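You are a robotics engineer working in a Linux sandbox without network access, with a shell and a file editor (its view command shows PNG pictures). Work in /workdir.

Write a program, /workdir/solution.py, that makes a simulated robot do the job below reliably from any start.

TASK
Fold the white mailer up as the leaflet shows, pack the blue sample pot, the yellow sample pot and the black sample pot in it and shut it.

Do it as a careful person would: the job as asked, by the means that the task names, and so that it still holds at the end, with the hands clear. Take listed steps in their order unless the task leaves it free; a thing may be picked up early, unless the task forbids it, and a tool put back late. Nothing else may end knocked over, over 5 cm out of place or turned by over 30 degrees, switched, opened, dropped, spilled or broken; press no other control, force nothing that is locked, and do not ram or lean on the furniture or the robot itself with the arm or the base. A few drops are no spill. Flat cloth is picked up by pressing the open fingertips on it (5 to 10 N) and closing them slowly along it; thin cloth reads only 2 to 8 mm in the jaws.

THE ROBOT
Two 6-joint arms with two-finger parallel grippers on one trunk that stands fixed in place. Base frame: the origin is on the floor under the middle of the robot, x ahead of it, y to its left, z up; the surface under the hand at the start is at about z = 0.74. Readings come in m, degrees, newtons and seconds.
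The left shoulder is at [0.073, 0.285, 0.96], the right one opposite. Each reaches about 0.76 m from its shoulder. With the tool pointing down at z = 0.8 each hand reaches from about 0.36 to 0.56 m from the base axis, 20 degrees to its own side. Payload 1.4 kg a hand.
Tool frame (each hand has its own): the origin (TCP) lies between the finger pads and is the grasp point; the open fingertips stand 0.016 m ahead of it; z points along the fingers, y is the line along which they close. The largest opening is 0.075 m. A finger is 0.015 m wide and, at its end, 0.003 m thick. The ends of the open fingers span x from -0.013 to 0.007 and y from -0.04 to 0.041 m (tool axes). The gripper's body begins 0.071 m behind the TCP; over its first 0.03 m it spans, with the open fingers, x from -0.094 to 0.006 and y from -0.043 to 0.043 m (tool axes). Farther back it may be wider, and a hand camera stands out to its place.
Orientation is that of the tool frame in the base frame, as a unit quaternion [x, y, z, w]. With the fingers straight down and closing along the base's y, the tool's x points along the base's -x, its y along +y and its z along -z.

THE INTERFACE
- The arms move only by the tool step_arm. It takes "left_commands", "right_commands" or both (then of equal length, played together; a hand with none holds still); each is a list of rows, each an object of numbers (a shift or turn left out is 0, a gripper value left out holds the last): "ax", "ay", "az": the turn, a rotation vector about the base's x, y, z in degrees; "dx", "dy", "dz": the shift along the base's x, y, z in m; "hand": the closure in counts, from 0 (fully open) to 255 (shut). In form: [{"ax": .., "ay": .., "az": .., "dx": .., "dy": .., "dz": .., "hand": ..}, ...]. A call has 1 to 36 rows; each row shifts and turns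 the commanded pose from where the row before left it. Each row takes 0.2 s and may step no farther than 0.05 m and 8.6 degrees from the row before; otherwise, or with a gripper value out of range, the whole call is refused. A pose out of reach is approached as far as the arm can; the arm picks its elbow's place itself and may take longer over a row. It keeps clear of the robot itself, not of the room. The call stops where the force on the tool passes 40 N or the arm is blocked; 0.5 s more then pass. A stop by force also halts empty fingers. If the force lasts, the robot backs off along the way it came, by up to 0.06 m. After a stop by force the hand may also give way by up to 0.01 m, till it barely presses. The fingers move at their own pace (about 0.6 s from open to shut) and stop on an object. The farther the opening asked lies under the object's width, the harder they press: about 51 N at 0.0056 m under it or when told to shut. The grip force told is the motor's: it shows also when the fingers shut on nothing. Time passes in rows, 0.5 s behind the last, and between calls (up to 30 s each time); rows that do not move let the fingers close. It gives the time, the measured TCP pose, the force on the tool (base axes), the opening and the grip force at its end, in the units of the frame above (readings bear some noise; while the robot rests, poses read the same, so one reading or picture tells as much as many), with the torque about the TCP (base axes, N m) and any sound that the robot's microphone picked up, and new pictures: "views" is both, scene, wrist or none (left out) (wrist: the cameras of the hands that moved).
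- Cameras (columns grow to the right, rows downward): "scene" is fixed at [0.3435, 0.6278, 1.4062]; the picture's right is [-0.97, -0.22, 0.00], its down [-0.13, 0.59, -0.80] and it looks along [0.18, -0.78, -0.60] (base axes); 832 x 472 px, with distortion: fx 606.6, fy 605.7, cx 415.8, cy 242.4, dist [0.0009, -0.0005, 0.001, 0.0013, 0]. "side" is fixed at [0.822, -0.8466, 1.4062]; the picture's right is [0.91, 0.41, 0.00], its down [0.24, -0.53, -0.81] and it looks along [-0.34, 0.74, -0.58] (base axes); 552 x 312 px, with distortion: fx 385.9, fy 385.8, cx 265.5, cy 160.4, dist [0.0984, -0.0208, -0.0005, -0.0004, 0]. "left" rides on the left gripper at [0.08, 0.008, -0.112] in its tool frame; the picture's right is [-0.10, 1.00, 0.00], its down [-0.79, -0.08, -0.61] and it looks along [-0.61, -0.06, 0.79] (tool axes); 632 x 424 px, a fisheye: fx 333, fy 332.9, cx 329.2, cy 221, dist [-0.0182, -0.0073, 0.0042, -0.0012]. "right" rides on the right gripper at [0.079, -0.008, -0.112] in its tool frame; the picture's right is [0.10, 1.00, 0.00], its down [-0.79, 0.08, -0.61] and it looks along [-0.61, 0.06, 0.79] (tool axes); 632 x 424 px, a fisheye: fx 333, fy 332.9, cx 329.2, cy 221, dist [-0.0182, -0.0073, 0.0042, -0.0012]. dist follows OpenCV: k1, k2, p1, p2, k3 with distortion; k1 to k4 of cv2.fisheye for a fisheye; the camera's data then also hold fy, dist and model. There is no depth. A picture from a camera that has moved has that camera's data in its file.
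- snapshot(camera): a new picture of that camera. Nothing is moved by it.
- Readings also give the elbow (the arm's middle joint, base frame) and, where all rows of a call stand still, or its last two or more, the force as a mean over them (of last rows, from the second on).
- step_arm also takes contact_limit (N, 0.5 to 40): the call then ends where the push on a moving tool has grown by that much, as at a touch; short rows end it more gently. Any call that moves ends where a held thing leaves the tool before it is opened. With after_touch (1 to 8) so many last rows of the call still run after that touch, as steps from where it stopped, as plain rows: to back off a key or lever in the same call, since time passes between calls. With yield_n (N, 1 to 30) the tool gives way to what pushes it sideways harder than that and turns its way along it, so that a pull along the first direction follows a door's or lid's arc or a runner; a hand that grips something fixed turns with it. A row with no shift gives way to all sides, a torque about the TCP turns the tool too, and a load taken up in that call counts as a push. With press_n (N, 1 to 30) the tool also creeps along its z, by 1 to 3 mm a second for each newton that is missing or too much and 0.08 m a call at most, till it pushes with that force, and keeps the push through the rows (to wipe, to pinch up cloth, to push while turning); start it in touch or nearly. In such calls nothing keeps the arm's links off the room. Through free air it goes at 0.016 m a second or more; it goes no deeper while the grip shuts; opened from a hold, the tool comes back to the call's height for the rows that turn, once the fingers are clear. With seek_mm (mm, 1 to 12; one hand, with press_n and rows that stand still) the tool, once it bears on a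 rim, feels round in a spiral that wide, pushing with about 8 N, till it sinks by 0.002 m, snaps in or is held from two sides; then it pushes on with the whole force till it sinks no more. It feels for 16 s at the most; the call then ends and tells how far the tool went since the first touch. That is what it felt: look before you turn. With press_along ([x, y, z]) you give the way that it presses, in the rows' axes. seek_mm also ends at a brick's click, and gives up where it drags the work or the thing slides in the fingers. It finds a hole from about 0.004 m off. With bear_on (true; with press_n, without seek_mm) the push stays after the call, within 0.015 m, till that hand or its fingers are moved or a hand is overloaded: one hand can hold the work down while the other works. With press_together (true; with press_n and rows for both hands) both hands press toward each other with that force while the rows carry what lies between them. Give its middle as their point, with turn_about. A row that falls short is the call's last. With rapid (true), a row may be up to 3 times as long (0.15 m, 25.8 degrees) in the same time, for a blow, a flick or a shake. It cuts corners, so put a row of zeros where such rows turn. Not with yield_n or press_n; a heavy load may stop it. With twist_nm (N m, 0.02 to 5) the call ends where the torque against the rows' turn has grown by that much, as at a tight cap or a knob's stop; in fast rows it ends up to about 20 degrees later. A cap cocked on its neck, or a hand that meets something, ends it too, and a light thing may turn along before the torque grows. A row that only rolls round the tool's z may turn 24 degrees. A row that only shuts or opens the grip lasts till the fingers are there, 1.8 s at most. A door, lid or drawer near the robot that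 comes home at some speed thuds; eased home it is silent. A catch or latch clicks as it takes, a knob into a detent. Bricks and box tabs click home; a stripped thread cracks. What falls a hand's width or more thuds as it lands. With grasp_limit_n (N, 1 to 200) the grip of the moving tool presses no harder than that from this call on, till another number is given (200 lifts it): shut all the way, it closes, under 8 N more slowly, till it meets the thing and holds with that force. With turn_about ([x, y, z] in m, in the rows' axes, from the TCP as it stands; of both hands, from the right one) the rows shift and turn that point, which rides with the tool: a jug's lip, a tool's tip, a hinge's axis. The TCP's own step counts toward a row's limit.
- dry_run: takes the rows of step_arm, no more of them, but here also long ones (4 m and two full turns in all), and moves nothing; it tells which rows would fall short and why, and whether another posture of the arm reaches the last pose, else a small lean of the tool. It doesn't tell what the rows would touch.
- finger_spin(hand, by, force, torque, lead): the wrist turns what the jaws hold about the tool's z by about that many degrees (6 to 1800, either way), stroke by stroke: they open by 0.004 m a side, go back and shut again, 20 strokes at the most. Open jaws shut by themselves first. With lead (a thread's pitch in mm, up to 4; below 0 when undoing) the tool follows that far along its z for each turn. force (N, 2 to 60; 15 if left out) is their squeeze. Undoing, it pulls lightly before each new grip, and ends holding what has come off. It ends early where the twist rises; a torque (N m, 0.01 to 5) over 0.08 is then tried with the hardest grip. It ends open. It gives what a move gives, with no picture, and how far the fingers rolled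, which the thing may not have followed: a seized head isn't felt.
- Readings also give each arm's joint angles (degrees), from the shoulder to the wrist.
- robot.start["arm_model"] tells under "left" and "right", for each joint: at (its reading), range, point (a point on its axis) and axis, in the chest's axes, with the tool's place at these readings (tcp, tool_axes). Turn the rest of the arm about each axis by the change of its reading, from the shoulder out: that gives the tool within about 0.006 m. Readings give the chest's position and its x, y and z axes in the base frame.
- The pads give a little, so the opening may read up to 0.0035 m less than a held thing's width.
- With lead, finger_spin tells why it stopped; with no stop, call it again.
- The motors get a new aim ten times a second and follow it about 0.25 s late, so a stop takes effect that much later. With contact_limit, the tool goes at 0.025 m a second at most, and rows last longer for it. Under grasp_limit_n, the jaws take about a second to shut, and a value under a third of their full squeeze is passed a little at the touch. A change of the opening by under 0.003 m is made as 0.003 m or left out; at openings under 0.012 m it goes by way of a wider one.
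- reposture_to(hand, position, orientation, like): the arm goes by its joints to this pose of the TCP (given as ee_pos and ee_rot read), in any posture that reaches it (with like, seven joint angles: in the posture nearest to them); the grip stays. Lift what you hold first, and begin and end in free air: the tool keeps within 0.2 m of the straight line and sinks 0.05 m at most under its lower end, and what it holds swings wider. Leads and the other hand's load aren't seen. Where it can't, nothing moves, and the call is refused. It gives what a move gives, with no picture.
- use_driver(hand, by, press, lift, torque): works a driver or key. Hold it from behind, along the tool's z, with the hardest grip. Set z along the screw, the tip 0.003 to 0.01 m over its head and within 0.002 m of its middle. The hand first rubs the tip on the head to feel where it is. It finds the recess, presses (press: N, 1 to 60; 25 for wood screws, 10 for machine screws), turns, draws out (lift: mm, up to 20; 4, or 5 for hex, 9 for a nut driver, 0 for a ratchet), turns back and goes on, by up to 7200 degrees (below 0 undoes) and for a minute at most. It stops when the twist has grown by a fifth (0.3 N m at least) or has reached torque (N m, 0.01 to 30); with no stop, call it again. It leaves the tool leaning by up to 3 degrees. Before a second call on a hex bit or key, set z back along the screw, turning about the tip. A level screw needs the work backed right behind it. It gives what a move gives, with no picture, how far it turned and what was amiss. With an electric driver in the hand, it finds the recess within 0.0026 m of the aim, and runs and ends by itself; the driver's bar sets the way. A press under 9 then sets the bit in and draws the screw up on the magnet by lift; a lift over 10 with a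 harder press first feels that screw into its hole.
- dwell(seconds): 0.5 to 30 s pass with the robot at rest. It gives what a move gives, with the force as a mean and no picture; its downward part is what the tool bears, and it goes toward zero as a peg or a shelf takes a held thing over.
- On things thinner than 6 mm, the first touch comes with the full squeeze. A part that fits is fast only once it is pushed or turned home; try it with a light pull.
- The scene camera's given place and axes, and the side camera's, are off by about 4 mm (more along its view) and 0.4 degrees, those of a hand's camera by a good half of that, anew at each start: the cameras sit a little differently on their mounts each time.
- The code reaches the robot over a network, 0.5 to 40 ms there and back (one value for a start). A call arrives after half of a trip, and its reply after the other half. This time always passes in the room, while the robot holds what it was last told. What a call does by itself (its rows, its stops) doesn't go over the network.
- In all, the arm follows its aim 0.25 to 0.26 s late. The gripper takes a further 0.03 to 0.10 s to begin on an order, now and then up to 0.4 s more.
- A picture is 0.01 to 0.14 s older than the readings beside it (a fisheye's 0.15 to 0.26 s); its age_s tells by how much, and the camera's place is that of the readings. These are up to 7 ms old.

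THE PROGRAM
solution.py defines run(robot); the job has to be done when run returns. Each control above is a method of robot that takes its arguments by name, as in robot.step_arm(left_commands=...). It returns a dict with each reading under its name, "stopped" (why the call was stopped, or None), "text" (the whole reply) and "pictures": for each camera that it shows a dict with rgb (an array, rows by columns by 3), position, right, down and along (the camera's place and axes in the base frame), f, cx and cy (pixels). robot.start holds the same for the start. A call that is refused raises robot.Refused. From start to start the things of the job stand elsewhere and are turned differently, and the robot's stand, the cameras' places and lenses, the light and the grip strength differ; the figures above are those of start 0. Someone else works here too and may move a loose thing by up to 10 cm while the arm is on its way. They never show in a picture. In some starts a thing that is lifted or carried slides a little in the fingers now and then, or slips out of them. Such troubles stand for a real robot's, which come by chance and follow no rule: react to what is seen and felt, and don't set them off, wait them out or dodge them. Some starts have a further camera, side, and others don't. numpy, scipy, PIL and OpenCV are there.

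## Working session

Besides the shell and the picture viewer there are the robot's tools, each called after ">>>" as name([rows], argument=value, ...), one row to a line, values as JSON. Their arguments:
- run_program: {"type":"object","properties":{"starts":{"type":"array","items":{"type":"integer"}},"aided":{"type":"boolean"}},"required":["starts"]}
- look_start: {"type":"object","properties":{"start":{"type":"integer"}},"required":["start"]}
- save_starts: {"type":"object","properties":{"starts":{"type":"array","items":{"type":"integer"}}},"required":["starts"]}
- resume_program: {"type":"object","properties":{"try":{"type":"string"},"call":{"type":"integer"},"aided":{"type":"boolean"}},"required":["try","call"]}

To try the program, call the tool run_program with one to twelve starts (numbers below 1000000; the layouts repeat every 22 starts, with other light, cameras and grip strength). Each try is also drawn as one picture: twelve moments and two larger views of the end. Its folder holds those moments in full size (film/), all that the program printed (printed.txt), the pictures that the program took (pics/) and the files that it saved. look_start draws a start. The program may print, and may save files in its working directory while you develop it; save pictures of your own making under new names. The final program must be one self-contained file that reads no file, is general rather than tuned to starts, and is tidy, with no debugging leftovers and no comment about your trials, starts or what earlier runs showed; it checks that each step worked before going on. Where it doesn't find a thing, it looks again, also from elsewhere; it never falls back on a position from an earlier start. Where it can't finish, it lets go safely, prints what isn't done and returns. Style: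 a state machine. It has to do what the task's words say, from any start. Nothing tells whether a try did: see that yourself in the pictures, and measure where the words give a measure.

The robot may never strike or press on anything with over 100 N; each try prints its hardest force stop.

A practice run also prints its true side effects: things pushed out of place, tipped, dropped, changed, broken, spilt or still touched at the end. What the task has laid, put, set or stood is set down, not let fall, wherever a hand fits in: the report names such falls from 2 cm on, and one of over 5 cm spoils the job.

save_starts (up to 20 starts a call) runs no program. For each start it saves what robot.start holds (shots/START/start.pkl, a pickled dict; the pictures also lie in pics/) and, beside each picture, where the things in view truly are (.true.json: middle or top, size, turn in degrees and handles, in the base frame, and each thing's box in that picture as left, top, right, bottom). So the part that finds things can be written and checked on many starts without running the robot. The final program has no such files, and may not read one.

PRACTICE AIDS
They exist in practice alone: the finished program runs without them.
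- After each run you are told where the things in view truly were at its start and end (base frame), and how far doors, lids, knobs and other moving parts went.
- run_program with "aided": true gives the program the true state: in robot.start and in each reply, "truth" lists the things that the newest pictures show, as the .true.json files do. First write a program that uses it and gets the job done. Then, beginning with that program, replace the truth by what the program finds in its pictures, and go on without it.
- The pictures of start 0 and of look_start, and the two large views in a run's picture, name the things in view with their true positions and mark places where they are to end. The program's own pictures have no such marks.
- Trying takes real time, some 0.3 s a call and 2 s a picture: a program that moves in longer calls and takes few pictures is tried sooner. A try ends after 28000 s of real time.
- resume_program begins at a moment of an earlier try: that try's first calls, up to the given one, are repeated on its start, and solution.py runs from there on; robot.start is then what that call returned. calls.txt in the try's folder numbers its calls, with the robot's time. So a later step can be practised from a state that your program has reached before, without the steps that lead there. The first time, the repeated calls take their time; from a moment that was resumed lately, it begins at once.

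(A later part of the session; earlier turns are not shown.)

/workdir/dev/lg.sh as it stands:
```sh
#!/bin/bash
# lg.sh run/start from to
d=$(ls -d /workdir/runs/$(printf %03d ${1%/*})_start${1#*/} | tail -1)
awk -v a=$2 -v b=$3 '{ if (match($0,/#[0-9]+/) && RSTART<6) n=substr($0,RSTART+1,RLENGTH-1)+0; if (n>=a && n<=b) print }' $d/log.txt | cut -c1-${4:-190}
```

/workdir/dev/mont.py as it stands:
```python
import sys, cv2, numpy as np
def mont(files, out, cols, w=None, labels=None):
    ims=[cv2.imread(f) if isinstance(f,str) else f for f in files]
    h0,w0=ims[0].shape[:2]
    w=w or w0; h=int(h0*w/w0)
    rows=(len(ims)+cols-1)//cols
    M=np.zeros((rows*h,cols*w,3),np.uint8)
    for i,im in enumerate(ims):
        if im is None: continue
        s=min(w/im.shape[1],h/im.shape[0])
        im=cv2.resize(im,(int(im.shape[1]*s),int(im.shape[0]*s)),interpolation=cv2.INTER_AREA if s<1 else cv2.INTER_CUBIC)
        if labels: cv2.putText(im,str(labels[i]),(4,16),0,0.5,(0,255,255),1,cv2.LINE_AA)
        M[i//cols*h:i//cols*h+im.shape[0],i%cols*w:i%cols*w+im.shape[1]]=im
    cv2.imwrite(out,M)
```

```bash
cd /workdir; ls runs/105_start97 runs/105_start97/film | head -40; ls runs/105_start97/pics | sed -n 1,400p | tr '\n' ' ' | grep -o '\b\(29[0-9]\|30[0-9]\|31[0-9]\|32[0-9]\)_[a-z]*\.[a-z]*' | grep -v json | tr '\n' ' '; for s in 96 98 95 94; do echo "--- $s"; a=$(grep -n '== raise_back_wall' runs/105_start$s/log.txt | head -1 | sed 's/.*#\([0-9]*\) .*/\1/'); dev/lg.sh 105/$s $((a+3)) $((a+15)) 160; done
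```

```text
runs/105_start97:
calls.txt
film
film.png
log.txt
pics
printed.txt
shots2.pkl
solution.py
states.pkl

runs/105_start97/film:
00_0s.png
01_78s.png
02_146s.png
03_300s.png
04_517s.png
05_624s.png
06_701s.png
07_803s.png
08_875s.png
09_973s.png
10_1030s.png
11_1090s.png
292_left.png 293_right.png 305_left.png 306_right.png 316_left.png 317_right.png --- 96
  #363 look (376 -11 -0) moved(6 4 -0) sup 0.89 err[ 0.4 -1.   0.2] bw 0/-0
   #364 l(-49 369 158) o(-0 15 -0.3) e(-1 -1 -2) F(-4 -2 -2) w74.9
   #365 r(92 -90 40) o(-0 1 -0.2) e(3 0 4) F(3 2 -0) w34.9
   #366 r(92 -90 39) o(-0 1 -0.3) e(3 -0 4) F(-1 0 1) w2.2
   #367 r(59 -90 51) o(-0 43 0.1) e(9 4 15) F(-1 -1 6) w2.2
   #368 l(59 88 44) o(-0 -2 0.1) e(2 -2 -0) F(7 -5 0) w34.9
   #369 l(59 88 44) o(-0 -3 0.4) e(1 -1 -1) F(-3 1 0) w2.2
   #370 r(19 -92 101) o(-0 35 -0.4) e(2 -1 -1) F(1 -0 -2) w30.2
   #371 r(-45 -347 161) o(-0 15 -0.4) e(0 2 1) F(-5 2 -3) w74.5
   #372 l(43 93 26) o(-6 42 -0.6) e(44 -33 41) F(-6 1 16) w2.2
#372 t=642 real=898 == roll_side right
   #373 r(-85 -146 191) o(60 28 0.0) e(-0 1 1) F(-0 0 -0) w74.5
  #375 look (391 -8 -0) moved(-1 -8 -0) sup 0.80 err[ 1.5 -4.   0. ] bw 87/87 low 47/46 row 44/44
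--- 98
  #329 look (378 8 -1) moved(8 -7 -1) sup 0.86 err[-0.6 -0.2 -0.6] bw 1/0
   #330 r(-43 -366 162) o(1 16 0.2) e(0 2 2) F(-5 2 -3) w75.0
   #331 l(92 91 37) o(1 1 -0.1) e(3 1 1) F(-6 3 1) w35.0
   #332 l(91 90 37) o(1 1 -0.5) e(3 -1 2) F(-1 -0 0) w2.2
   #333 l(58 90 48) o(-0 43 -0.6) e(9 -4 13) F(-1 1 9) w2.2
   #334 r(57 -90 49) o(-0 -2 -0.0) e(-1 -0 3) F(-1 -0 0) w35.0
   #335 r(57 -90 48) o(0 -2 0.2) e(-0 -0 3) F(-1 -0 -0) w2.2
   #336 l(20 96 98) o(0 35 -0.1) e(2 5 -4) F(1 -1 -2) w30.2
   #337 l(-51 354 158) o(1 15 0.0) e(1 2 -2) F(-5 -2 -4) w75.0
   #338 r(46 -95 27) o(7 42 0.5) e(42 27 47) F(-1 0 18) w2.0
#338 t=592 real=840 == roll_side left
   #339 l(-84 153 189) o(-59 28 -0.4) e(0 4 -1) F(-2 1 -1) w75.0
  #341 look (402 6 0) moved(10 6 0) sup 0.72 err[ 0.6  2.  -0.3] bw 89/87 low 44/44 rbe 92/84 row 47/46
--- 95
  #370 look (374 7 -1) moved(4 -8 -1) sup 0.84 err[-0.5 -0.2 -0.4] bw 0/-0
   #371 r(-42 -368 160) o(1 15 0.2) e(-2 0 -0) F(-4 2 -0) w74.5
   #372 l(86 92 37) o(0 0 0.1) e(-2 2 2) F(-5 2 0) w35.0
   #373 l(88 91 37) o(0 0 -0.2) e(-1 1 2) F(-3 1 0) w2.2
   #374 l(54 90 44) o(-0 43 -0.1) e(5 -4 8) F(1 0 6) w2.2
   #375 r(57 -89 47) o(0 -2 -0.1) e(-0 1 2) F(5 3 1) w35.5
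   #376 r(56 -88 47) o(0 -3 0.2) e(-1 2 2) F(-2 1 0) w2.0
   #377 l(16 94 100) o(-0 35 0.4) e(-1 3 -2) F(5 -1 -1) w30.1
   #378 l(-52 354 159) o(1 15 0.5) e(-4 1 -0) F(0 -0 -2) w75.0
   #379 r(46 -93 29) o(7 42 0.7) e(42 30 43) F(-3 -0 17) w2.0
#379 t=655 real=939 == roll_side left
   #380 l(-89 151 189) o(-60 28 -0.4) e(-4 3 -0) F(-3 2 -2) w75.0
  #382 look (394 8 -1) moved(2 8 -1) sup 0.69 err[-0.4  1.3 -0.1] bw 88/87 low 48/44 row 43/43
--- 94
  #325 look (353 -9 -0) moved(3 6 -0) sup 0.86 err[-2.8 -0.   0.2] bw -0/-0
   #326 l(-25 373 161) o(-0 15 -0.5) e(-2 4 1) F(-3 -2 -1) w74.4
   #327 r(89 -94 38) o(-0 -0 0.0) e(0 -3 2) F(-4 -3 1) w35.0
   #328 r(89 -92 38) o(-0 0 0.2) e(0 -2 3) F(-0 -0 1) w2.2
   #329 r(56 -91 47) o(1 43 0.1) e(6 3 11) F(-1 0 8) w2.2
   #330 l(55 89 47) o(0 -3 0.2) e(-1 -1 2) F(-1 1 2) w35.5
   #331 l(56 88 46) o(0 -3 -0.1) e(-1 -2 2) F(-0 -2 0) w2.2
   #332 r(16 -96 100) o(-0 35 -0.7) e(-1 -5 -2) F(1 0 -4) w30.2
   #333 r(-25 -353 162) o(0 15 -0.4) e(-2 -1 2) F(-5 1 -1) w74.9
   #334 l(62 91 28) o(-6 42 -1.7) e(36 -31 47) F(-4 -0 16) w2.2
#334 t=574 real=822 == roll_side right
   #335 r(-86 -154 191) o(59 27 0.1) e(-2 -5 1) F(-4 -2 -2) w74.9
  #337 look (391 -9 -0) moved(-1 -9 -0) sup 0.77 err[-0.8 -0.4 -0. ] bw 89/88 lbe 91/84 low 42/42 row 42/42
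```

```bash
cd /workdir; sed -n '296,306p' runs/105_start97/calls.txt | cut -c1-700; ls runs/105_start97/pics | wc -l; ls runs/105_start97/pics | tail -50 | tr '\n' ' '; cat src/p3_robot.py
```

```text
296 526.6 s snapshot
297 529.2 s step_arm
298 532.8 s step_arm
299 533.8 s step_arm
300 536.5 s step_arm
301 540.3 s step_arm
302 541.3 s step_arm
303 543.0 s step_arm
304 545.0 s step_arm
305 547.8 s step_arm
306 550.1 s step_arm
376
486_scene.json 486_scene.png 488_left.json 488_left.png 489_right.json 489_right.png 490_scene.json 490_scene.png 492_left.json 492_left.png 493_right.json 493_right.png 494_scene.json 494_scene.png 504_left.json 504_left.png 505_right.json 505_right.png 506_scene.json 506_scene.png 508_left.json 508_left.png 509_right.json 509_right.png 510_scene.json 510_scene.png 512_left.json 512_left.png 513_right.json 513_right.png 514_scene.json 514_scene.png 524_left.json 524_left.png 525_right.json 525_right.png 526_scene.json 526_scene.png 528_left.json 528_left.png 529_right.json 529_right.png 530_scene.json 530_scene.png 532_left.json 532_left.png 533_right.json 533_right.png 534_scene.json 534_scene.png # ---------------------------------------------------------------- the robot

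JOINTS = [0, 1, 3, 4, 5, 6]
STIFFNESS = np.array([75e3, 75e3, 75e3, 11e3, 11e3, 10e3])  # of the joints, N mm per radian

Way = namedtuple('Way', 'pose jaws step force lever', defaults=(None,) * 5)


class Setback(Exception):
    """A step went wrong in a way that letting go and trying again may mend."""


def way(frame, point, axes, jaws=None, push=None, step=None, lever=TIP):
    """The tool's point lever at a point of the frame, pressing with push; jaws is the opening."""
    axes = frame.R @ axes
    force = None if push is None else frame.R @ push
    return Way(Frame(frame @ point - axes @ lever, axes), jaws, step, force, lever)


def jaws(opening):
    return Way(jaws=opening)


PAUSE = Way()
Row = namedtuple('Row', 'command jaws way')


def between(start, end, step, turn):
    """Evenly spaced poses after start up to end, at most step and turn apart."""
    twist = start.twist_to(end)
    count = int(np.ceil(max(np.linalg.norm(twist[:3]) / step,
                            np.degrees(np.linalg.norm(twist[3:])) / turn, 0.5) - 1e-3))
    return [start.nudged(twist * k / count) for k in range(1, count + 1)]


def remaining(ways, first):
    """The waypoints from that one on, the first of them with the pose and opening then due."""
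    if first == len(ways):
        return []
    due = ways[0]
    for target in ways[1:first + 1]:
        due = (target if target.pose else due)._replace(
            jaws=due.jaws if target.jaws is None else target.jaws)
    return [due, *ways[first + 1:]]


def leaning_out(target, hand):
    """The waypoint with the wrist a little farther from the other arm."""
    twist = np.array([0, 0, 0, -0.1 * SIDE[hand], 0, 0])
    return target._replace(pose=target.pose and target.pose.nudged(twist, target.pose @ TIP))


class Arm:
    """An arm's kinematics, with a learnt linear model of how far the tool is off its readings."""
    SPREAD = np.r_[[0.025] * 6, [10] * 3, [0.015] * 3, [0.001] * 3, [0.003] * 6, [0.25] * 6,
                   [1] * 12, [2.5] * 3, [0.004] * 3]
    NOISE = np.diag([0.8] * 3 + [0.002] * 3) ** 2

    def __init__(self, start, hand):
        model = start['arm_model'][hand]
        chest = np.array(start['chest position'])
        self.zero = np.radians(model['at'])[JOINTS]
        self.low, self.high = np.radians(model['range'])[JOINTS].T
        self.points = 1000 * (chest + model['point'])[JOINTS]
        self.axes = unit(np.array(model['axis'])[JOINTS])
        self.tool = Frame(1000 * (chest + model['tcp']),
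                          Rotation.from_matrix(np.transpose(model['tool_axes'])).as_matrix())
        self.forget()

    def forget(self):
        self.errors = np.zeros(len(self.SPREAD))
        self.covariance = np.diag(self.SPREAD ** 2)

    def links(self, q):
        """The tool's pose, its Jacobian, and each joint's place and link frame."""
        link, places, links = Frame(), [], []
        for point, axis, angle in zip(self.points, self.axes, q - self.zero):
            places.append(link @ point)
            turn = rot(axis * angle)
            link = link @ Frame(point - turn @ point, turn)
            links.append(link)
        pose = link @ self.tool
        axes = np.array([link.R @ axis for link, axis in zip(links, self.axes)])
        return pose, np.vstack([np.cross(axes, pose.p - places).T, axes.T]), places, links

    def solve(self, pose, q=None):
        """Joint angles for a pose, and the degrees left to their limits (below 0: out of reach)."""
        q = self.zero if q is None else q
        weights = np.array([1, 1, 1, 200, 200, 200])
        for _ in range(50):
            now, jacobian = self.links(q)[:2]
            error, jacobian = weights * now.twist_to(pose), weights[:, None] * jacobian
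            if np.linalg.norm(error) < 0.05:
                return q, np.degrees(np.minimum(q - self.low, self.high - q).min())
            step = np.linalg.solve(jacobian.T @ jacobian + 100 * np.eye(6), jacobian.T @ error)
            q = np.clip(q + step / max(1, abs(step).max() / 0.4), self.low - 0.2, self.high + 0.2)
        return q, -90

    def effects(self, q, lag=np.zeros(6), camera=False):
        """The twist of the tool (or of its camera) per unit of each error in the model."""
        pose, jacobian, places, links = self.links(q)
        masses = [(1, 1.4, (places[1] + places[2]) / 2), (2, 1.0, (places[2] + places[3]) / 2),
                  (3, 0.8, places[4]), (5, 0.8, pose @ (-30, 0, -100))]
        torques = np.array([
            sum(jacobian[3:, j] @ np.cross(centre - places[j], [0, 0, -0.0098 * mass])
                for link, mass, centre in masses if j <= link) for j in range(6)])

        def shifts(axes):
            return np.vstack([axes, np.zeros((3, 3))])

        def turns(centre, axes):
            return np.vstack([np.cross(axes.T, pose.p - centre).T, axes])

        sag, play = jacobian * torques, jacobian * np.tanh(torques / 0.05)
        return np.hstack([jacobian, shifts(np.eye(3)), turns(places[0], np.eye(3)),
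                          sag[:, 1:4] * [1, 1, 3], sag[:, 3:], play[:, 3:], jacobian * lag,
                          *[shifts(link.R) for link in links[:4]], camera * shifts(pose.R),
                          camera * turns(pose @ (80, 0, -112), pose.R)])

    def true(self, reading, q, lag=np.zeros(6)):
        return reading.nudged(self.effects(q, lag) @ self.errors)

    def command_for(self, pose, q):
        """The reading at which the tool truly has the pose, and the joint angles there."""
        for _ in range(2):
            q = self.solve(pose.nudged(-self.effects(q) @ self.errors), q)[0]
        return pose.nudged(-self.effects(q) @ self.errors), q

    def spared(self, pose, q):
        """The pose, tilted about the fingertips as far as the wrist's range demands."""
        excess = q - np.clip(q, self.low + 0.05, self.high - 0.05)
        wrist = [joint for joint in (3, 4) if excess[joint]]
        if not wrist:
            return pose
        tilts = np.vstack([np.cross(np.eye(3), -pose.R @ TIP).T, np.eye(3)])
        gains = np.linalg.lstsq(self.links(q)[1], tilts, rcond=None)[0]
        tilt = np.linalg.lstsq(gains[wrist], -excess[wrist], rcond=None)[0]
        return pose.nudged(np.r_[0, 0, 0, np.clip(tilt, -0.15, 0.15)], pose @ TIP)

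    def loaded(self, target, q):
        """The pose to aim for so that the soft joints press with the waypoint's force."""
        if target.force is None:
            return target.pose
        jacobian = self.links(self.solve(target.pose, q)[0])[1]
        wrench = np.r_[target.force, np.cross(target.pose.R @ target.lever, target.force)]
        return target.pose.nudged(jacobian @ (jacobian.T @ wrench / STIFFNESS))

    def learn(self, effects, correction, remaining):
        """Takes in a camera's measured correction, and the covariance that remains of it."""
        spread = effects @ self.covariance @ effects.T + self.NOISE
        gain = self.covariance @ effects.T @ np.linalg.inv(spread)
        self.errors = self.errors + gain @ correction
        self.covariance = self.covariance - gain @ (spread - remaining) @ gain.T


class Bot:
    """Moves the hands through true poses and takes pictures."""
    HAND_SHAPE = [((-8, 0, -8), 25), ((-30, 0, -45), 50), ((-42, 0, -100), 62),
                  ((-42, 0, -170), 55), ((85, 0, -120), 22)]

    def __init__(self, robot):
        self.robot = robot
        self.state = robot.start
        self.arms = {hand: Arm(robot.start, hand) for hand in HANDS}
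        self.commands = {hand: self.reading(hand) for hand in HANDS}
        self.adrift = set()  # hands whose commanded pose is unknown, as a row fell short
        self.clicks = 0

    def reading(self, hand):
        return Frame(1000 * np.array(self.state[hand + '_ee_pos']),
                     Rotation.from_quat(self.state[hand + '_ee_rot']).as_matrix())

    def joints(self, hand):
        return np.radians(self.state[hand + '_joint angles'])[JOINTS]

    def width(self, hand):
        return 1000 * self.state[hand + '_gripper_width']

    def lag(self, hand):
        """How far each joint trails its command."""
        arm, q = self.arms[hand], self.joints(hand)
        lag = arm.solve(self.commands[hand], q)[0] - arm.solve(self.reading(hand), q)[0]
        return np.clip(lag, -0.012, 0.012)

    def pose(self, hand):
        return self.arms[hand].true(self.reading(hand), self.joints(hand), self.lag(hand))

    def aim(self, hand):
        arm, command = self.arms[hand], self.commands[hand]
        return arm.true(command, arm.solve(command, self.joints(hand))[0])

    def elbow(self, hand, target):
        """The elbow's bend at a pose; 0 out of reach, or with the camera too near the chest."""
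        arm = self.arms[hand]
        command, q = arm.command_for(target.pose, self.joints(hand))
        q, slack = arm.solve(command, q)
        return np.degrees(q[2]) if slack > 6 and (command @ (89, 0, -121))[0] > 180 else 0

    def rows(self, hand, ways, step, turn):
        """The rows that lead through the waypoints, by at most step and turn each."""
        arm, command, q = self.arms[hand], self.commands[hand], self.joints(hand)
        pose, rows = self.aim(hand), []
        for number, target in enumerate(ways):
            end = pose if target.pose is None else arm.loaded(target, q)
            for part in between(pose, end, target.step or step, turn):
                goal, q = arm.command_for(part, q)
                for command in between(command, arm.spared(goal, q), 49, 8.55):
                    rows.append(Row(command, target.jaws, number))
            pose = end
        return rows

    def send(self, rows, squeeze):
        arguments = {} if squeeze is None else {'grasp_limit_n': squeeze}
        for hand in rows:
            arguments[hand + '_commands'] = commands = []
            for row in rows[hand]:
                twist = self.commands[hand].twist_to(row.command)
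                values = np.r_[twist[:3] / 1000, np.degrees(twist[3:])]
                commands.append(dict(zip(('dx', 'dy', 'dz', 'ax', 'ay', 'az'), values.tolist())))
                if row.jaws is not None:
                    commands[-1]['hand'] = int(255 * (1 - min(row.jaws, OPEN) / OPEN))
                self.commands[hand] = row.command
        self.state = self.robot.step_arm(**arguments)
        heard = re.findall(r'^heard.*', self.state['text'], re.M)
        self.clicks += sum(line.count('click') for line in heard)

    def anchor(self, hand):
        """Sets a hand's commanded pose to where it is."""
        reading = self.reading(hand)
        try:
            self.state = self.robot.reposture_to(
                hand=hand, position=list(self.state[hand + '_ee_pos']),
                orientation=list(self.state[hand + '_ee_rot']),
                like=list(self.state[hand + '_joint angles']))
        except self.robot.Refused:
            return
        self.commands[hand] = reading
        self.adrift.discard(hand)

    def check_in(self, hands):
        """Anchors those hands in free air that rest far from their commanded poses."""
        for hand in hands:
            if np.linalg.norm(self.reading(hand).p - self.commands[hand].p) > 12:
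                self.anchor(hand)

    def play(self, rows, squeeze):
        """Plays rows in step for the hands. Gives the row in which they were cut short, if any."""
        count = max(map(len, rows.values()))
        for path in rows.values():
            path += path[-1:] * (count - len(path))
        for first in range(0, count, 36):
            self.send({hand: path[first:first + 36] for hand, path in rows.items()}, squeeze)
            text = self.state['text']
            if self.state['stopped']:
                self.commands = {hand: self.reading(hand) for hand in HANDS}
                self.adrift.clear()
                row = re.search(r'stopped in row (\d+)', text)
                return min(first + (int(row[1]) if row else 36), count) - 1
            short = dict(re.findall(r'(left|right) hand out of reach.*?row (\d+)', text))
            if short:
                row = first + min(map(int, short.values())) - 1
                self.commands |= {hand: path[row].command for hand, path in rows.items()}
                self.adrift |= short.keys()
                return row
        return None

    def both(self, ways, step=30, turn=7.5, squeeze=None):
        """Moves each hand through its waypoints, leaving out those that it can't reach."""
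        for _ in range(6):
            for hand in self.adrift & ways.keys():
                self.anchor(hand)
            resting = {hand: [Way(self.aim(hand))] for hand in HANDS if hand not in ways}
            rows = {hand: self.rows(hand, ways[hand], step, turn) for hand in ways}
            row, stopped = self.play(rows, squeeze), self.state['stopped']
            if row is None:
                return
            if stopped and 'left the tool' not in self.state['text']:
                raise Setback(stopped)
            # A flap that moves in the fingers ends the call too: go on from where it stopped.
            crowded = self.adrift & rows.keys() if 'other arm' in self.state['text'] else set()
            ways = {hand: remaining(ways[hand], path[row].way + (hand in self.adrift - crowded))
                    for hand, path in rows.items()} | (resting if stopped else {})
            for hand in crowded:
                rest = Way(self.aim(hand)), *ways[hand]
                ways[hand] = [leaning_out(target, hand) for target in rest]
            ways = {hand: rest for hand, rest in ways.items() if rest}
            if not ways:
                return
        raise Setback('the hands are kept from their way')

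    def move(self, hand, *ways, **options):
        self.both({hand: ways}, **options)

    def grip(self, hand, squeeze):
        """Shuts the jaws with that force and gives the opening that is left."""
        self.move(hand, jaws(0), squeeze=squeeze)
        return self.width(hand)

    def make_up(self, hand, target):
        """Aims past a waypoint by as much as friction has kept the hand from it."""
        for _ in range(2):
            miss = target.pose.p - self.pose(hand).p
            if np.linalg.norm(miss) > 4:
                self.move(hand, Way(Frame(miss) @ self.aim(hand)), PAUSE, step=6)

    def relax(self, hand):
        """Stops a hand pressing."""
        self.move(hand, Way(self.pose(hand)))

    def wait(self, seconds):
        self.state = self.robot.dwell(seconds=seconds)

    def spheres(self, hand):
        """Spheres that roughly fill a hand and its arm."""
        pose = self.pose(hand)
        places = self.arms[hand].links(self.joints(hand))[2]
        joints = [pose @ (-42, 0, -200), places[3], places[2] + [0, 0, 30], places[1]]
        return [(pose @ centre, radius) for centre, radius in self.HAND_SHAPE] + [
            (a + (b - a) * share, 55) for a, b in zip(joints, joints[1:])
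            for share in (0.25, 0.5, 0.75, 1)]

    def camera_effects(self, hand):
        return self.arms[hand].effects(self.joints(hand), self.lag(hand), camera=True)

    def picture(self, camera):
        data = self.robot.snapshot(camera=camera)['pictures'][camera]
        axes = Rotation.from_matrix(np.transpose([data['right'], data['down'], data['along']]))
        pose = Frame(1000 * np.array(data['position']), axes.as_matrix())
        obstacles = [sphere for hand in HANDS if hand != camera for sphere in self.spheres(hand)]
        if camera not in HANDS:
            return Picture(data, pose, pose.p, np.diag([6] * 3 + [0.008] * 3) ** 2, obstacles)
        arm, effects, tcp = self.arms[camera], self.camera_effects(camera), self.reading(camera).p
        twist = effects @ arm.errors
        spread = effects @ arm.covariance @ effects.T + arm.NOISE
        return Picture(data, pose.nudged(twist, tcp), tcp + twist[:3], spread, obstacles)
```

```bash
cd /workdir; ls runs/105_start97/pics | grep png | awk -F_ '$1>=285 && $1<=335' | tr '\n' ' '; cat dev/sv.py | head -50; cat dev/mk.py
```

```text
292_left.png 293_right.png 305_left.png 306_right.png 316_left.png 317_right.png 330_left.png 331_right.png "sv.py RUN n0[-n1] ... [-t true|fit|model|none] : montage of saved shots"
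import sys,pickle,glob
import numpy as np
exec(open('/workdir/src/p1_geometry.py').read()+open('/workdir/src/p2_vision.py').read())
np.set_printoptions(precision=1,suppress=True,linewidth=200)
sys.path.insert(0,'/workdir/dev')
from mont import mont
def rundir(r):
    n,_,s=r.partition('/'); return sorted(glob.glob(f'/workdir/runs/{int(n):03d}_start{s or "*"}'))[-1]
def shots(r): return pickle.load(open(rundir(r)+'/shots2.pkl','rb'))
def pic(s):
    L=dict(s['lens'],rgb=cv2.imdecode(s['lens']['rgb'],1)); return Picture(L,Frame(*s['pose']),s['pivot'],s['spread'],s['obstacles'])
def ml(t): return t and Mailer(Frame(t[0],t[1]),t[2])
def overlay(p,m,reach=2):
    im=p.lens['rgb'][...,::-1].copy()
    if m is None: return im
    P,pan,g,f=p.measure(m,reach)
    for q,x in zip(p.project(P),f): cv2.circle(im,tuple((q*16).astype(int)),16,(0,255,0) if abs(x)<1.5 else (0,0,255),-1,cv2.LINE_AA,4)
    return im
if __name__=='__main__':
    import argparse
    a=argparse.ArgumentParser(); a.add_argument('run'); a.add_argument('ns',nargs='*'); a.add_argument('-t',default='none'); a.add_argument('-c',type=int,default=2); a.add_argument('-w',type=int,default=632); a.add_argument('-k',default=''); a.add_argument('-z',default='')
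    a=a.parse_args(); S=shots(a.run); R=[[int(v) for v in (n.split('-')*2)[:2]] for n in a.ns]
    ims=[];lab=[]
    for i,s in enumerate(S):
        if any(l<=s['n']<=h for l,h in R) and (not a.k or s['cam'] in a.k.split(',')):
            p=pic(s); m=None
            if a.t=='fit': m=ml(next((x['fit'] for x in S[i:i+10] if 'fit' in x),None))
            elif a.t!='none': m=ml(s[a.t])
            im=overlay(p,m)
            if a.z:
                M=ml(s['model']); z=[float(v) for v in a.z.split(',')]; c=p.project(M.pose@np.array(z[:3])); w=z[3]
                im=cv2.getRectSubPix(im,(int(w),int(w*.7)),tuple(map(float,c)))
            ims.append(im); lab.append(f"{s['n']} {s['cam']}")
    print(lab); mont(ims,'/workdir/dev/m1.png',a.c,a.w,lab)
#!/usr/bin/env python3
"mk.py [-r run:call] [-s stop,states] [-w watch,states] [-c cams] [-k keys] [-p patch.py] | final"
import argparse,glob
a=argparse.ArgumentParser(); a.add_argument('final',nargs='?')
for k in 'rswckp': a.add_argument('-'+k,default='')
a.add_argument('-o',action='store_true'); a=a.parse_args(); s=''.join(open(f).read() for f in sorted(glob.glob('/workdir/src/p*.py')))
if not a.final:
    L=lambda x:[v for v in x.split(',') if v]; r=None
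    if a.r: r=[(sorted(glob.glob(f'/workdir/runs/{int(n.split("/")[0]):03d}_start{(n+"/*").split("/")[1]}'))[-1].split('/')[-1],int(c)) for n,c in (x.split(':') for x in L(a.r))]; print(r)
    s+=f'\nRESUME={r}; ORACLE={a.o}; STOP={L(a.s)}; WATCH={L(a.w)}; WATCHCAM={L(a.c or "side")}; KEYS={L(a.k)}\n'+(open(a.p).read() if a.p else '')+open('/workdir/dev/hooks.py').read()
open('/workdir/solution.py','w').write(s)
```

View /workdir/runs/105_start97/film/05_624s.png

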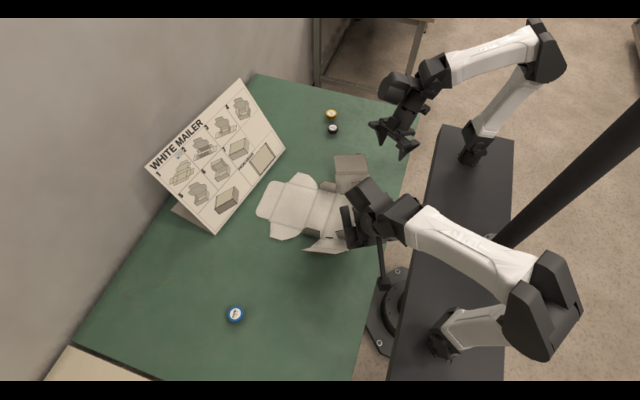

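```bash
cd /workdir; python3 dev/sv.py 105/97 294-320 -t none -c 2 -w 632
```

```text
['295 left', '296 right', '307 left', '308 right', '318 left', '319 right', '320 scene']
```

View /workdir/dev/m1.png

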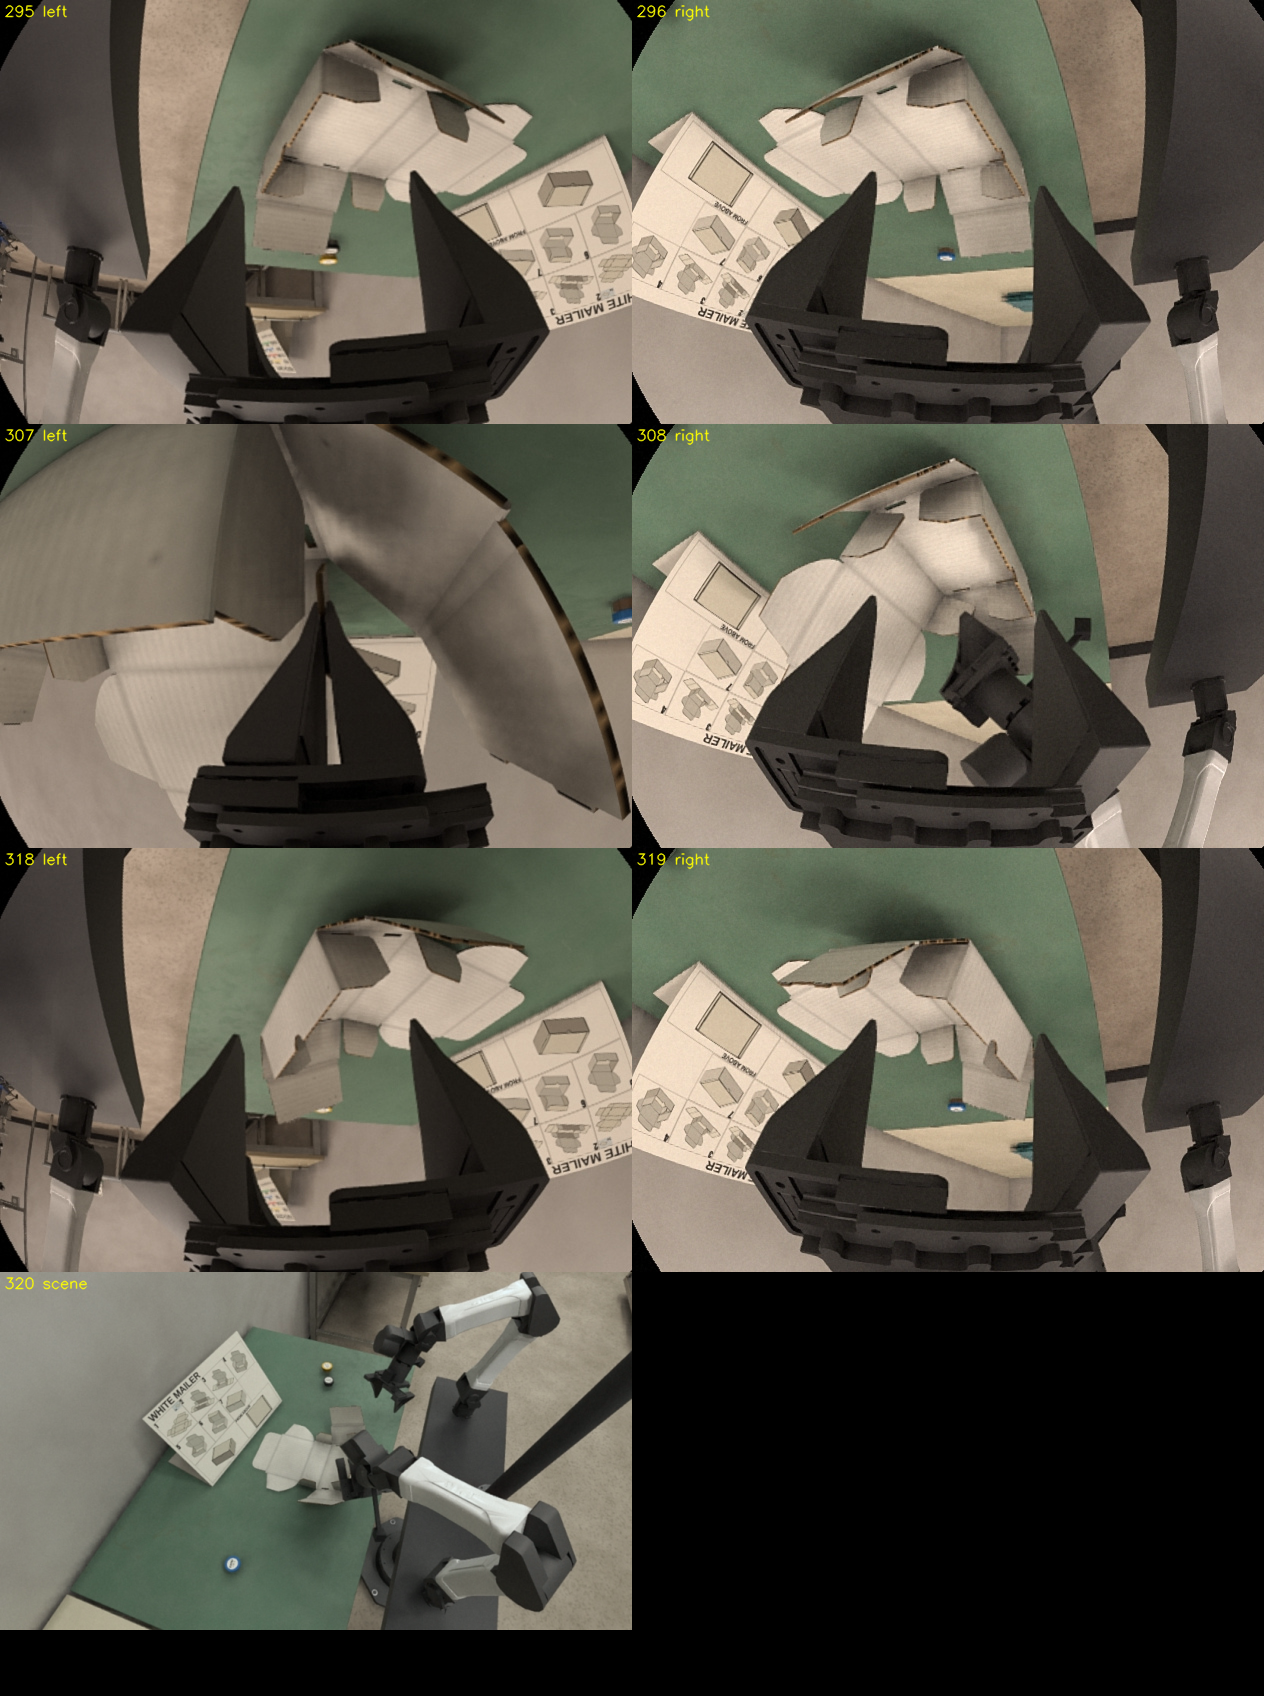

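```bash
cd /workdir; cat dev/hooks.py; cat runs/105_start97/printed.txt | tail -30 | cut -c1-250
```

```text
# ================= development hooks
import pickle as _pk, sys as _sys, time as _time, traceback as _tb
np.set_printoptions(precision=1,suppress=True,linewidth=200)
_ab=lambda k:''.join(w[0] for w in k.split()) if k!='left wing' and k!='right wing' else k[0]+'W'
_f=lambda v:'('+' '.join(f'{x:.0f}' for x in v)+')'
def _o(P):
    "heading, pitch, roll as in tool()"
    R=P.R@np.diag([-1.,1,-1]); return '({:.0f} {:.0f} {:.1f})'.format(*(Rotation.from_matrix(R).as_euler('ZXY',degrees=True)[[0,2,1]]*[1,-1,1]))
class _Spy:
    def __init__(s,robot,n=0): s.r=robot; s.n=n; s.start=robot.start; s.Refused=robot.Refused; s.T={}; s.t=0
    def __getattr__(s,k):
        def f(**kw):
            r=getattr(s.r,k)(**kw); s.n+=1; s.t=r.get("time_s") or s.t
            if k=='snapshot':
                for t in r.get('truth') or []: s.T[t['name'].replace('white mailer','').strip().replace('lid wing','wing')]=dict(t,n=s.n)
            return r
        return f
def _truth(spy,age=3):
    T=spy.T; 
    if '' not in T: return None
    m=T['']; c=np.array(m['centre'][:2]); a0=np.radians(m['yaw']+90); z=0
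    for k,v in {'back wall':(61.5,0),'front wall':(-61.5,0),'left outer wall':(0,93.2),'right outer wall':(0,-93.2)}.items():
        if k in T and T[k]['n']>=m['n']-1: z+=complex(*(np.array(T[k]['pivot'][:2])-c))*np.conj(complex(*v))
    a=a0+0.5*np.angle(z*np.exp(-1j*a0)) if z else a0
    return Mailer(on_table(*c*1000,np.degrees(a)),{k:T[k]['now'] for k in HINGES if k in T})
_D=dict(shots=[],states={},job=None,gauge=None)
def _w(f,name):
    def deco(g):
        old=getattr(f,name); setattr(f,name,lambda *a,**k:g(old,*a,**k))
    return deco
@_w(Bot,'picture')
def _(old,s,cam):
    p=old(s,cam); M=_truth(s.robot); j=_D['job']; _D['pics']=_D.get('pics',[])[-2:]+[p]
    _D['shots'].append(dict(n=s.robot.n,cam=cam,state=j.state,lens=dict(p.lens,rgb=cv2.imencode('.jpg',p.lens['rgb'],[1,96,cv2.IMWRITE_JPEG_SAMPLING_FACTOR,cv2.IMWRITE_JPEG_SAMPLING_FACTOR_444])[1]),pose=(p.pose.p,p.pose.R),pivot=p.pivot,spread=p.spread,obstacles=p.obstacles,true=M and (M.pose.p,M.pose.R,M.angles),model=j.mailer and (j.mailer.pose.p,j.mailer.pose.R,j.mailer.angles),holding=set(j.holding),pots={k:t['centre'] for k,t in s.robot.T.items() if k.endswith('pot') and 'centre' in t}))
    return p
@_w(Bot,'send')
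def _(old,s,rows,sq):
    old(s,rows,sq); j=_D['job']
    extra=[l[:(260 if 'reach' in l else 70)].replace('out of reach, approached as far as the arm can','SHORT') for l in s.state['text'].split('\n') if l and not l.startswith(('stops so far','time_s','left_','right_','chest','left joints','right joints'))]
    B=(j.box if j.mailer else WORLD)
    print(f'   #{s.robot.n}',*[f'{h[0]}{_f(B.inv()@s.pose(h)@TIP)} o{_o(B.inv()@s.pose(h))} e{_f(B.R.T@(s.reading(h).p-s.commands[h].p))} F{_f(B.R.T@s.state[h+"_ft_force"])} w{s.width(h):.1f}'+(f' g{s.state[h+"_finger_force"]:.0f}' if j.state=='latch_side' else '') for h in rows],*(['!']+extra if extra else []))
    if j.state in WATCH and not _D.get('in'):
        for c in WATCHCAM: _peek(j,{'hand':j.hand,'other':OTHER[j.hand]}.get(c,c))
        M=_truth(s.robot)
        if M: print('      true',_pose(M,j),s.robot.T['']['tilt'],*[f'{_ab(k)} {a:.0f}'+'?'*(s.robot.T.get(k,{'n':0})['n']<=s.robot.n-len(WATCHCAM)) for k,a in M.angles.items() if _ab(k) in KEYS or _ab(k) in [j.hand[0]+x[1:] for x in KEYS if x[0]=='h']])
def _peek(j,c):
    j.bot.picture(c)
def _pose(M,j):
    d=j.box.inv()@(_D['gauge'] or Frame())@M.pose; return np.r_[d.p[:2],d.yaw]
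@_w(Job,'look')
def _(old,s,*a,**k):
    e=s.mailer; _D['in']=1
    try: P=old(s,*a,**k)
    except Setback as x:
        if not ORACLE or 'not found' not in str(x): raise
        print('  ORACLE not found'); P=_D['pics'][-3:]
    finally: _D['in']=0
    M=_truth(s.bot.robot); d=e.pose.inv()@s.mailer.pose; m=s.mailer; _D['shots'][-1].update(fit=(m.pose.p,m.pose.R,m.angles),doubts=a[0] if a else None,gauge=_D['gauge'] and (_D['gauge'].p,_D['gauge'].R))
    o=f'  #{s.bot.robot.n} look {_f([*m.pose.p[:2],m.pose.yaw])} moved{_f([*d.p[:2],d.yaw])} sup {support(P,m)[0]:.2f}'
    ks=[h for h in HINGES if a and a[0] and h in a[0] or M and abs(M.angles[h]-m.angles[h])>5]
    if M: o+=f' err{_pose(M,s)}'
    print(o,' '.join(f'{_ab(h)} {m.angles[h]:.0f}'+(f'/{M.angles[h]:.0f}' if M else '') for h in ks))
    if M and _D['gauge']:
        bad={h:M.angles[h] for h in HINGES if abs(M.angles[h]-m.angles[h])>(5 if a and a[0] and h in a[0] else 12) and s.bot.robot.T.get(h,{'n':-9})['n']>=s.bot.robot.n-2}
        er=_pose(M,s); far=np.hypot(*er[:2])>5 or abs(er[2])>2.5
        show=[f'{_ab(h)} {m.angles[h]:.0f}/{a:.0f}' for h,a in bad.items() if not(h.endswith(('inner wall','wall top')) and a>60)]
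        if show or far: print('  ORACLE' if ORACLE else '  MISFIT',*show,f'pose{er}'*int(far))
        if (bad or far) and ORACLE: s.expect(bad,_D['gauge']@M.pose if far else None)
    return P
@_w(Job,'find_pots')
def _(old,s):
    old(s); T=s.bot.robot.T; G=_D['gauge'] or Frame()
    print(f'  #{s.bot.robot.n} pots far',s.table.far,*[f'{c}{_f(p)}'+(f'err{_f(p-(G@(np.array(T[c+" sample pot"]["centre"])*1000))[:2])}' if c+' sample pot' in T else '') for c,p in s.pots.items()])
@_w(Bot,'anchor')
def _(old,s,h):
    old(s,h); print(f'  #{s.robot.n} anchor',h,'refused'*(h in s.adrift))
@_w(Arm,'learn')
def _(old,s,H,c,r):
    old(s,H,c,r); _D.setdefault('cal',[]).append(f'{np.linalg.norm(c[:3]):.0f}/{np.degrees(np.linalg.norm(c[3:])):.1f}')
def _state(name):
    @_w(Job,name)
    def _(old,s):
        r=s.bot.robot; s.bot.robot=None; s.visits[s.state,s.hand]-=1; _D['states'][r.n]=_pk.dumps(_flat((s.__dict__,_D['gauge']))); s.bot.robot=r; s.visits[s.state,s.hand]+=1
        print(f'#{r.n} t={r.t:.0f} real={_time.time()-_D["t0"]:.0f} == {name} {s.hand}')
        if name in STOP: raise KeyboardInterrupt
        n=old(s)
        if name=='survey': _D['gauge']=None
        if name=='calibrate':
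            print('  cal',*_D.pop('cal',[])); M=_truth(r)
            if M: _D['gauge']=s.box@M.pose.inv(); print('  gauge',_f((s.box.p-M.pose.p)[:2]))
        return n
def _flat(o):
    if isinstance(o,(Frame,Mailer,Table,Bot,Arm)): return {'__c':type(o).__name__,'d':_flat(o.__dict__)}
    if type(o) is dict: return {k:_flat(v) for k,v in o.items() if k not in('pictures','truth')}
    if type(o) in(list,tuple): return type(o)(map(_flat,o))
    return o
def _fat(o):
    if type(o) is dict and '__c' in o: x=object.__new__(globals()[o['__c']]); x.__dict__.update(_fat(o['d'])); return x
    if type(o) is dict: return {k:_fat(v) for k,v in o.items()}
    if type(o) in(list,tuple): return type(o)(map(_fat,o))
    return o
_names=list(Job.__dict__); 
for _n in _names[_names.index('survey'):]:
    if callable(Job.__dict__[_n]) and not _n.startswith('_'): _state(_n)
def run(robot):
    so=_sys.stdout; _sys.stdout=open('log.txt','w',buffering=1); _D['t0']=_time.time()
    global RESUME
    if RESUME:
        def dist(r):
            q=_pk.loads(_pk.load(open(f'/workdir/runs/{r[0]}/states.pkl','rb'))[r[1]])[0]['bot']['d']['state']
            return sum(np.abs(np.subtract(q[k],robot.start[k])).sum() for k in ('left_joint angles','right_joint angles','time_s'))
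        RESUME=min(RESUME,key=dist); print('resume',RESUME,round(dist(RESUME),1))
    spy=_Spy(robot,RESUME[1] if RESUME else 0)
    if RESUME:
        st=_pk.load(open(f'/workdir/runs/{RESUME[0]}/states.pkl','rb')); _D['states']={k:v for k,v in st.items() if k<=RESUME[1]}
        d,_D['gauge']=_fat(_pk.loads(st[RESUME[1]])); job=object.__new__(Job); job.__dict__.update(d); job.bot.robot=spy; job.__dict__.setdefault('fast',set())
        if 'PATCH' in globals(): PATCH(job)
    else: job=Job(spy)
    _D['job']=job
    try:
        try: job.run(); print('DONE')
        except (Stuck,robot.Refused) as e: print('STUCK',job.state,e); job.let_go()
    except KeyboardInterrupt: pass
    except Exception: _tb.print_exc(file=_sys.stdout,limit=-4)
    finally:
        print(f'#{spy.n} t={spy.t:.0f} real={_time.time()-_D["t0"]:.0f} end')
        _pk.dump(_D['states'],open('states.pkl','wb')); _pk.dump(_D['shots'],open('shots2.pkl','wb')); _sys.stdout.close(); _sys.stdout=so
    print(*open('log.txt').read().split('\n')[-3:])
  #504 anchor right  #504 t=1090 real=1615 end 
```

```bash
cd /workdir; ls runs/105_start97/pics | grep -c side; python3 dev/mk.py -r 105/97:293 -s roll_side -w raise_back_wall -c scene,left,right -k bw,rbe,lbe,l
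```

```text
2
[('105_start97', 293)]
```

>>> resume_program(try="105_start97", call=293, aided=true)

```text
start 97: the program ran to its end; ended at 550 s after 39 calls; force stops 0; side effects: sample box left back ear is still touched; picture: runs/106_start97/film.png
truly, at the start (base frame, m): white mailer middle [0.367, -0.077, 0.741], turned -57.0 degrees; blue sample pot middle [0.37, 0.309, 0.752], turned -81.0 degrees; white mailer inside top [0.37, -0.074, 0.743], turned -57.0 degrees; yellow sample pot middle [0.583, -0.261, 0.752], turned -25.0 degrees; black sample pot middle [0.548, -0.378, 0.752], turned 2.0 degrees; white mailer left outer wall middle [0.298, 0.028, 0.741], turned to 0.0 degrees (shut 90.0, open 0.0); white mailer left wall top middle [0.279, 0.057, 0.741], turned to 0.0 degrees (shut 90.0, open 0.0); white mailer left inner wall middle [0.26, 0.086, 0.741], turned to 0.0 degrees (shut 90.0, open 0.0); white mailer left front ear middle [0.226, -0.029, 0.741], turned to -0.0 degrees (shut 90.0, open 0.0); white mailer left back ear middle [0.379, 0.072, 0.741], turned to 0.0 degrees (shut 90.0, open 0.0); white mailer front wall middle [0.29, -0.128, 0.741], turned to 0.0 degrees (shut 90.0, open 0.0); white mailer back wall middle [0.445, -0.025, 0.741], turned to -0.0 degrees (shut 90.0, open 0.0); white mailer left lid wing middle [0.464, 0.113, 0.741], turned to 0.0 degrees (shut 90.0, open 0.0); white mailer lid middle [0.521, 0.025, 0.741], turned to -0.0 degrees (shut 90.0, open 0.0); white mailer right front ear middle [0.355, -0.225, 0.741], turned to -0.0 degrees (shut 90.0, open 0.0); white mailer right outer wall middle [0.436, -0.181, 0.741], turned to 0.0 degrees (shut 90.0, open 0.0)
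truly, at the end (base frame, m): white mailer middle [0.393, -0.019, 0.742], turned -92.0 degrees; blue sample pot middle [0.587, 0.382, 0.752], turned -77.0 degrees; white mailer inside top [0.397, -0.019, 0.743], turned -92.0 degrees; yellow sample pot middle [0.578, -0.452, 0.752], turned -45.0 degrees; black sample pot middle [0.548, -0.378, 0.752], turned 2.0 degrees; white mailer left back ear middle [0.446, 0.071, 0.78], turned to 86.2 degrees (shut 90.0, open 0.0); white mailer left outer wall middle [0.398, 0.097, 0.764], turned to 45.3 degrees (shut 90.0, open 0.0); white mailer left wall top middle [0.399, 0.12, 0.789], turned to 17.0 degrees (shut 90.0, open 0.0); white mailer left front ear middle [0.36, 0.073, 0.774], turned to 88.5 degrees (shut 90.0, open 0.0); white mailer left inner wall middle [0.4, 0.136, 0.82], turned to 1.2 degrees (shut 90.0, open 0.0); white mailer back wall middle [0.467, -0.022, 0.77], turned to 65.2 degrees (shut 90.0, open 0.0); white mailer left lid wing middle [0.51, 0.082, 0.854], turned to 1.2 degrees (shut 90.0, open 0.0); white mailer front wall middle [0.329, -0.016, 0.773], turned to 85.6 degrees (shut 90.0, open 0.0); white mailer lid middle [0.506, -0.024, 0.853], turned to -0.1 degrees (shut 90.0, open 0.0); white mailer right back ear middle [0.438, -0.111, 0.781], turned to 88.5 degrees (shut 90.0, open 0.0); white mailer right front ear middle [0.352, -0.11, 0.774], turned to 84.4 degrees (shut 90.0, open 0.0)
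truly, parts that move: white mailer left outer wall turns from 90 (shut) to 0 (open) degrees: 0 at the start, 0 to 90.4 on the way, 45.3 at the end; white mailer left wall top turns from 90 (shut) to 0 (open) degrees: 0 at the start, 0 to 40.7 on the way, 17 at the end; white mailer left inner wall turns from 90 (shut) to 0 (open) degrees: 0 at the start, 0 to 13.1 on the way, 1.2 at the end; white mailer left front ear turns from 90 (shut) to 0 (open) degrees: -0 at the start, -22.4 to 151 on the way, 88.5 at the end; white mailer left back ear turns from 90 (shut) to 0 (open) degrees: 0 at the start, 0 to 153.5 on the way, 86.2 at the end; white mailer front wall turns from 90 (shut) to 0 (open) degrees: 0 at the start, 0 to 146.1 on the way, 85.6 at the end; white mailer back wall turns from 90 (shut) to 0 (open) degrees: -0 at the start, -0.2 to 65.2 on the way, 65.2 at the end; white mailer left lid wing turns from 90 (shut) to 0 (open) degrees: 0 at the start, 0 to 1.4 on the way, 1.2 at the end
#332 t=550 real=56 == roll_side right #332 t=550 real=56 end
```

```bash
cd /workdir; cat runs/106_start97/log.txt | cut -c1-200; python3 dev/sv.py 106/97 302-320 -k right,scene -t none -c 3 -w 560
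```

```text
resume ('105_start97', 293) 0.0
#293 t=0 real=0 == raise_back_wall right
   #294 l(-86 152 190) o(-59 28 -0.5) e(-2 4 0) F(-1 1 -1) w75.0 r(-86 -144 185) o(61 28 -0.3) e(-1 2 -5) F(-0 0 -1) w75.0
  #296 look (377 -7 1) moved(7 8 1) sup 0.92 err[-0.7  1.   0.6] bw 0/0
   #297 l(-43 368 161) o(-1 15 -0.2) e(1 0 1) F(-4 -2 -2) w75.0
      true [-0.7  1.   0.7] 0 bw -0 l 0? lbe 90? rbe 87
   #301 r(84 -89 31) o(1 -0 -0.8) e(-4 -0 -4) F(1 0 1) w35.0
      true [-0.7  1.   0.6] 0 bw -0 l 0 lbe 90 rbe 87
   #305 r(102 -86 47) o(-0 3 0.7) e(13 4 10) F(12 3 6) w2.0
      true [-0.7  4.   0.6] 0 bw 0 l 0 lbe 90 rbe 89
   #309 r(102 -74 95) o(-1 55 5.5) e(55 23 50) F(1 -1 7) w2.0
      true [-10.7   2.   -2.1] 0 bw 23 l 0 lbe 90 rbe 87
   #313 l(56 92 48) o(0 -2 0.3) e(-1 2 3) F(-4 2 0) w35.0
      true [-12.7   1.   -1.4] 0 bw 20 l 0? lbe 90 rbe 89
   #317 l(55 90 48) o(-1 -2 -0.3) e(-2 1 3) F(-2 -0 0) w2.2
      true [-14.7   2.   -0.9] 0 bw 20 l 0? lbe 88 rbe 88
   #321 r(17 -93 99) o(-0 35 -0.9) e(-0 -3 -3) F(0 -0 -3) w29.9
      true [-13.7   2.   -0.3] 0 bw 19 l 0? lbe 89 rbe 88
   #325 r(-52 -353 158) o(-0 15 -0.7) e(-1 -1 -2) F(-4 2 -2) w74.6
      true [-13.7   3.   -0.1] 0 bw 19 l -0 lbe 89 rbe 88
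   #329 l(45 92 33) o(-6 43 -0.9) e(45 -32 48) F(-6 2 18) w2.0
      true [ 9.3  0.9 -2.3] 0 bw 65 l -0 lbe 86 rbe 88
#332 t=550 real=56 == roll_side right
#332 t=550 real=56 end
['302 scene', '304 right', '306 scene', '308 right', '310 scene', '312 right', '314 scene', '316 right', '318 scene', '320 right']
```

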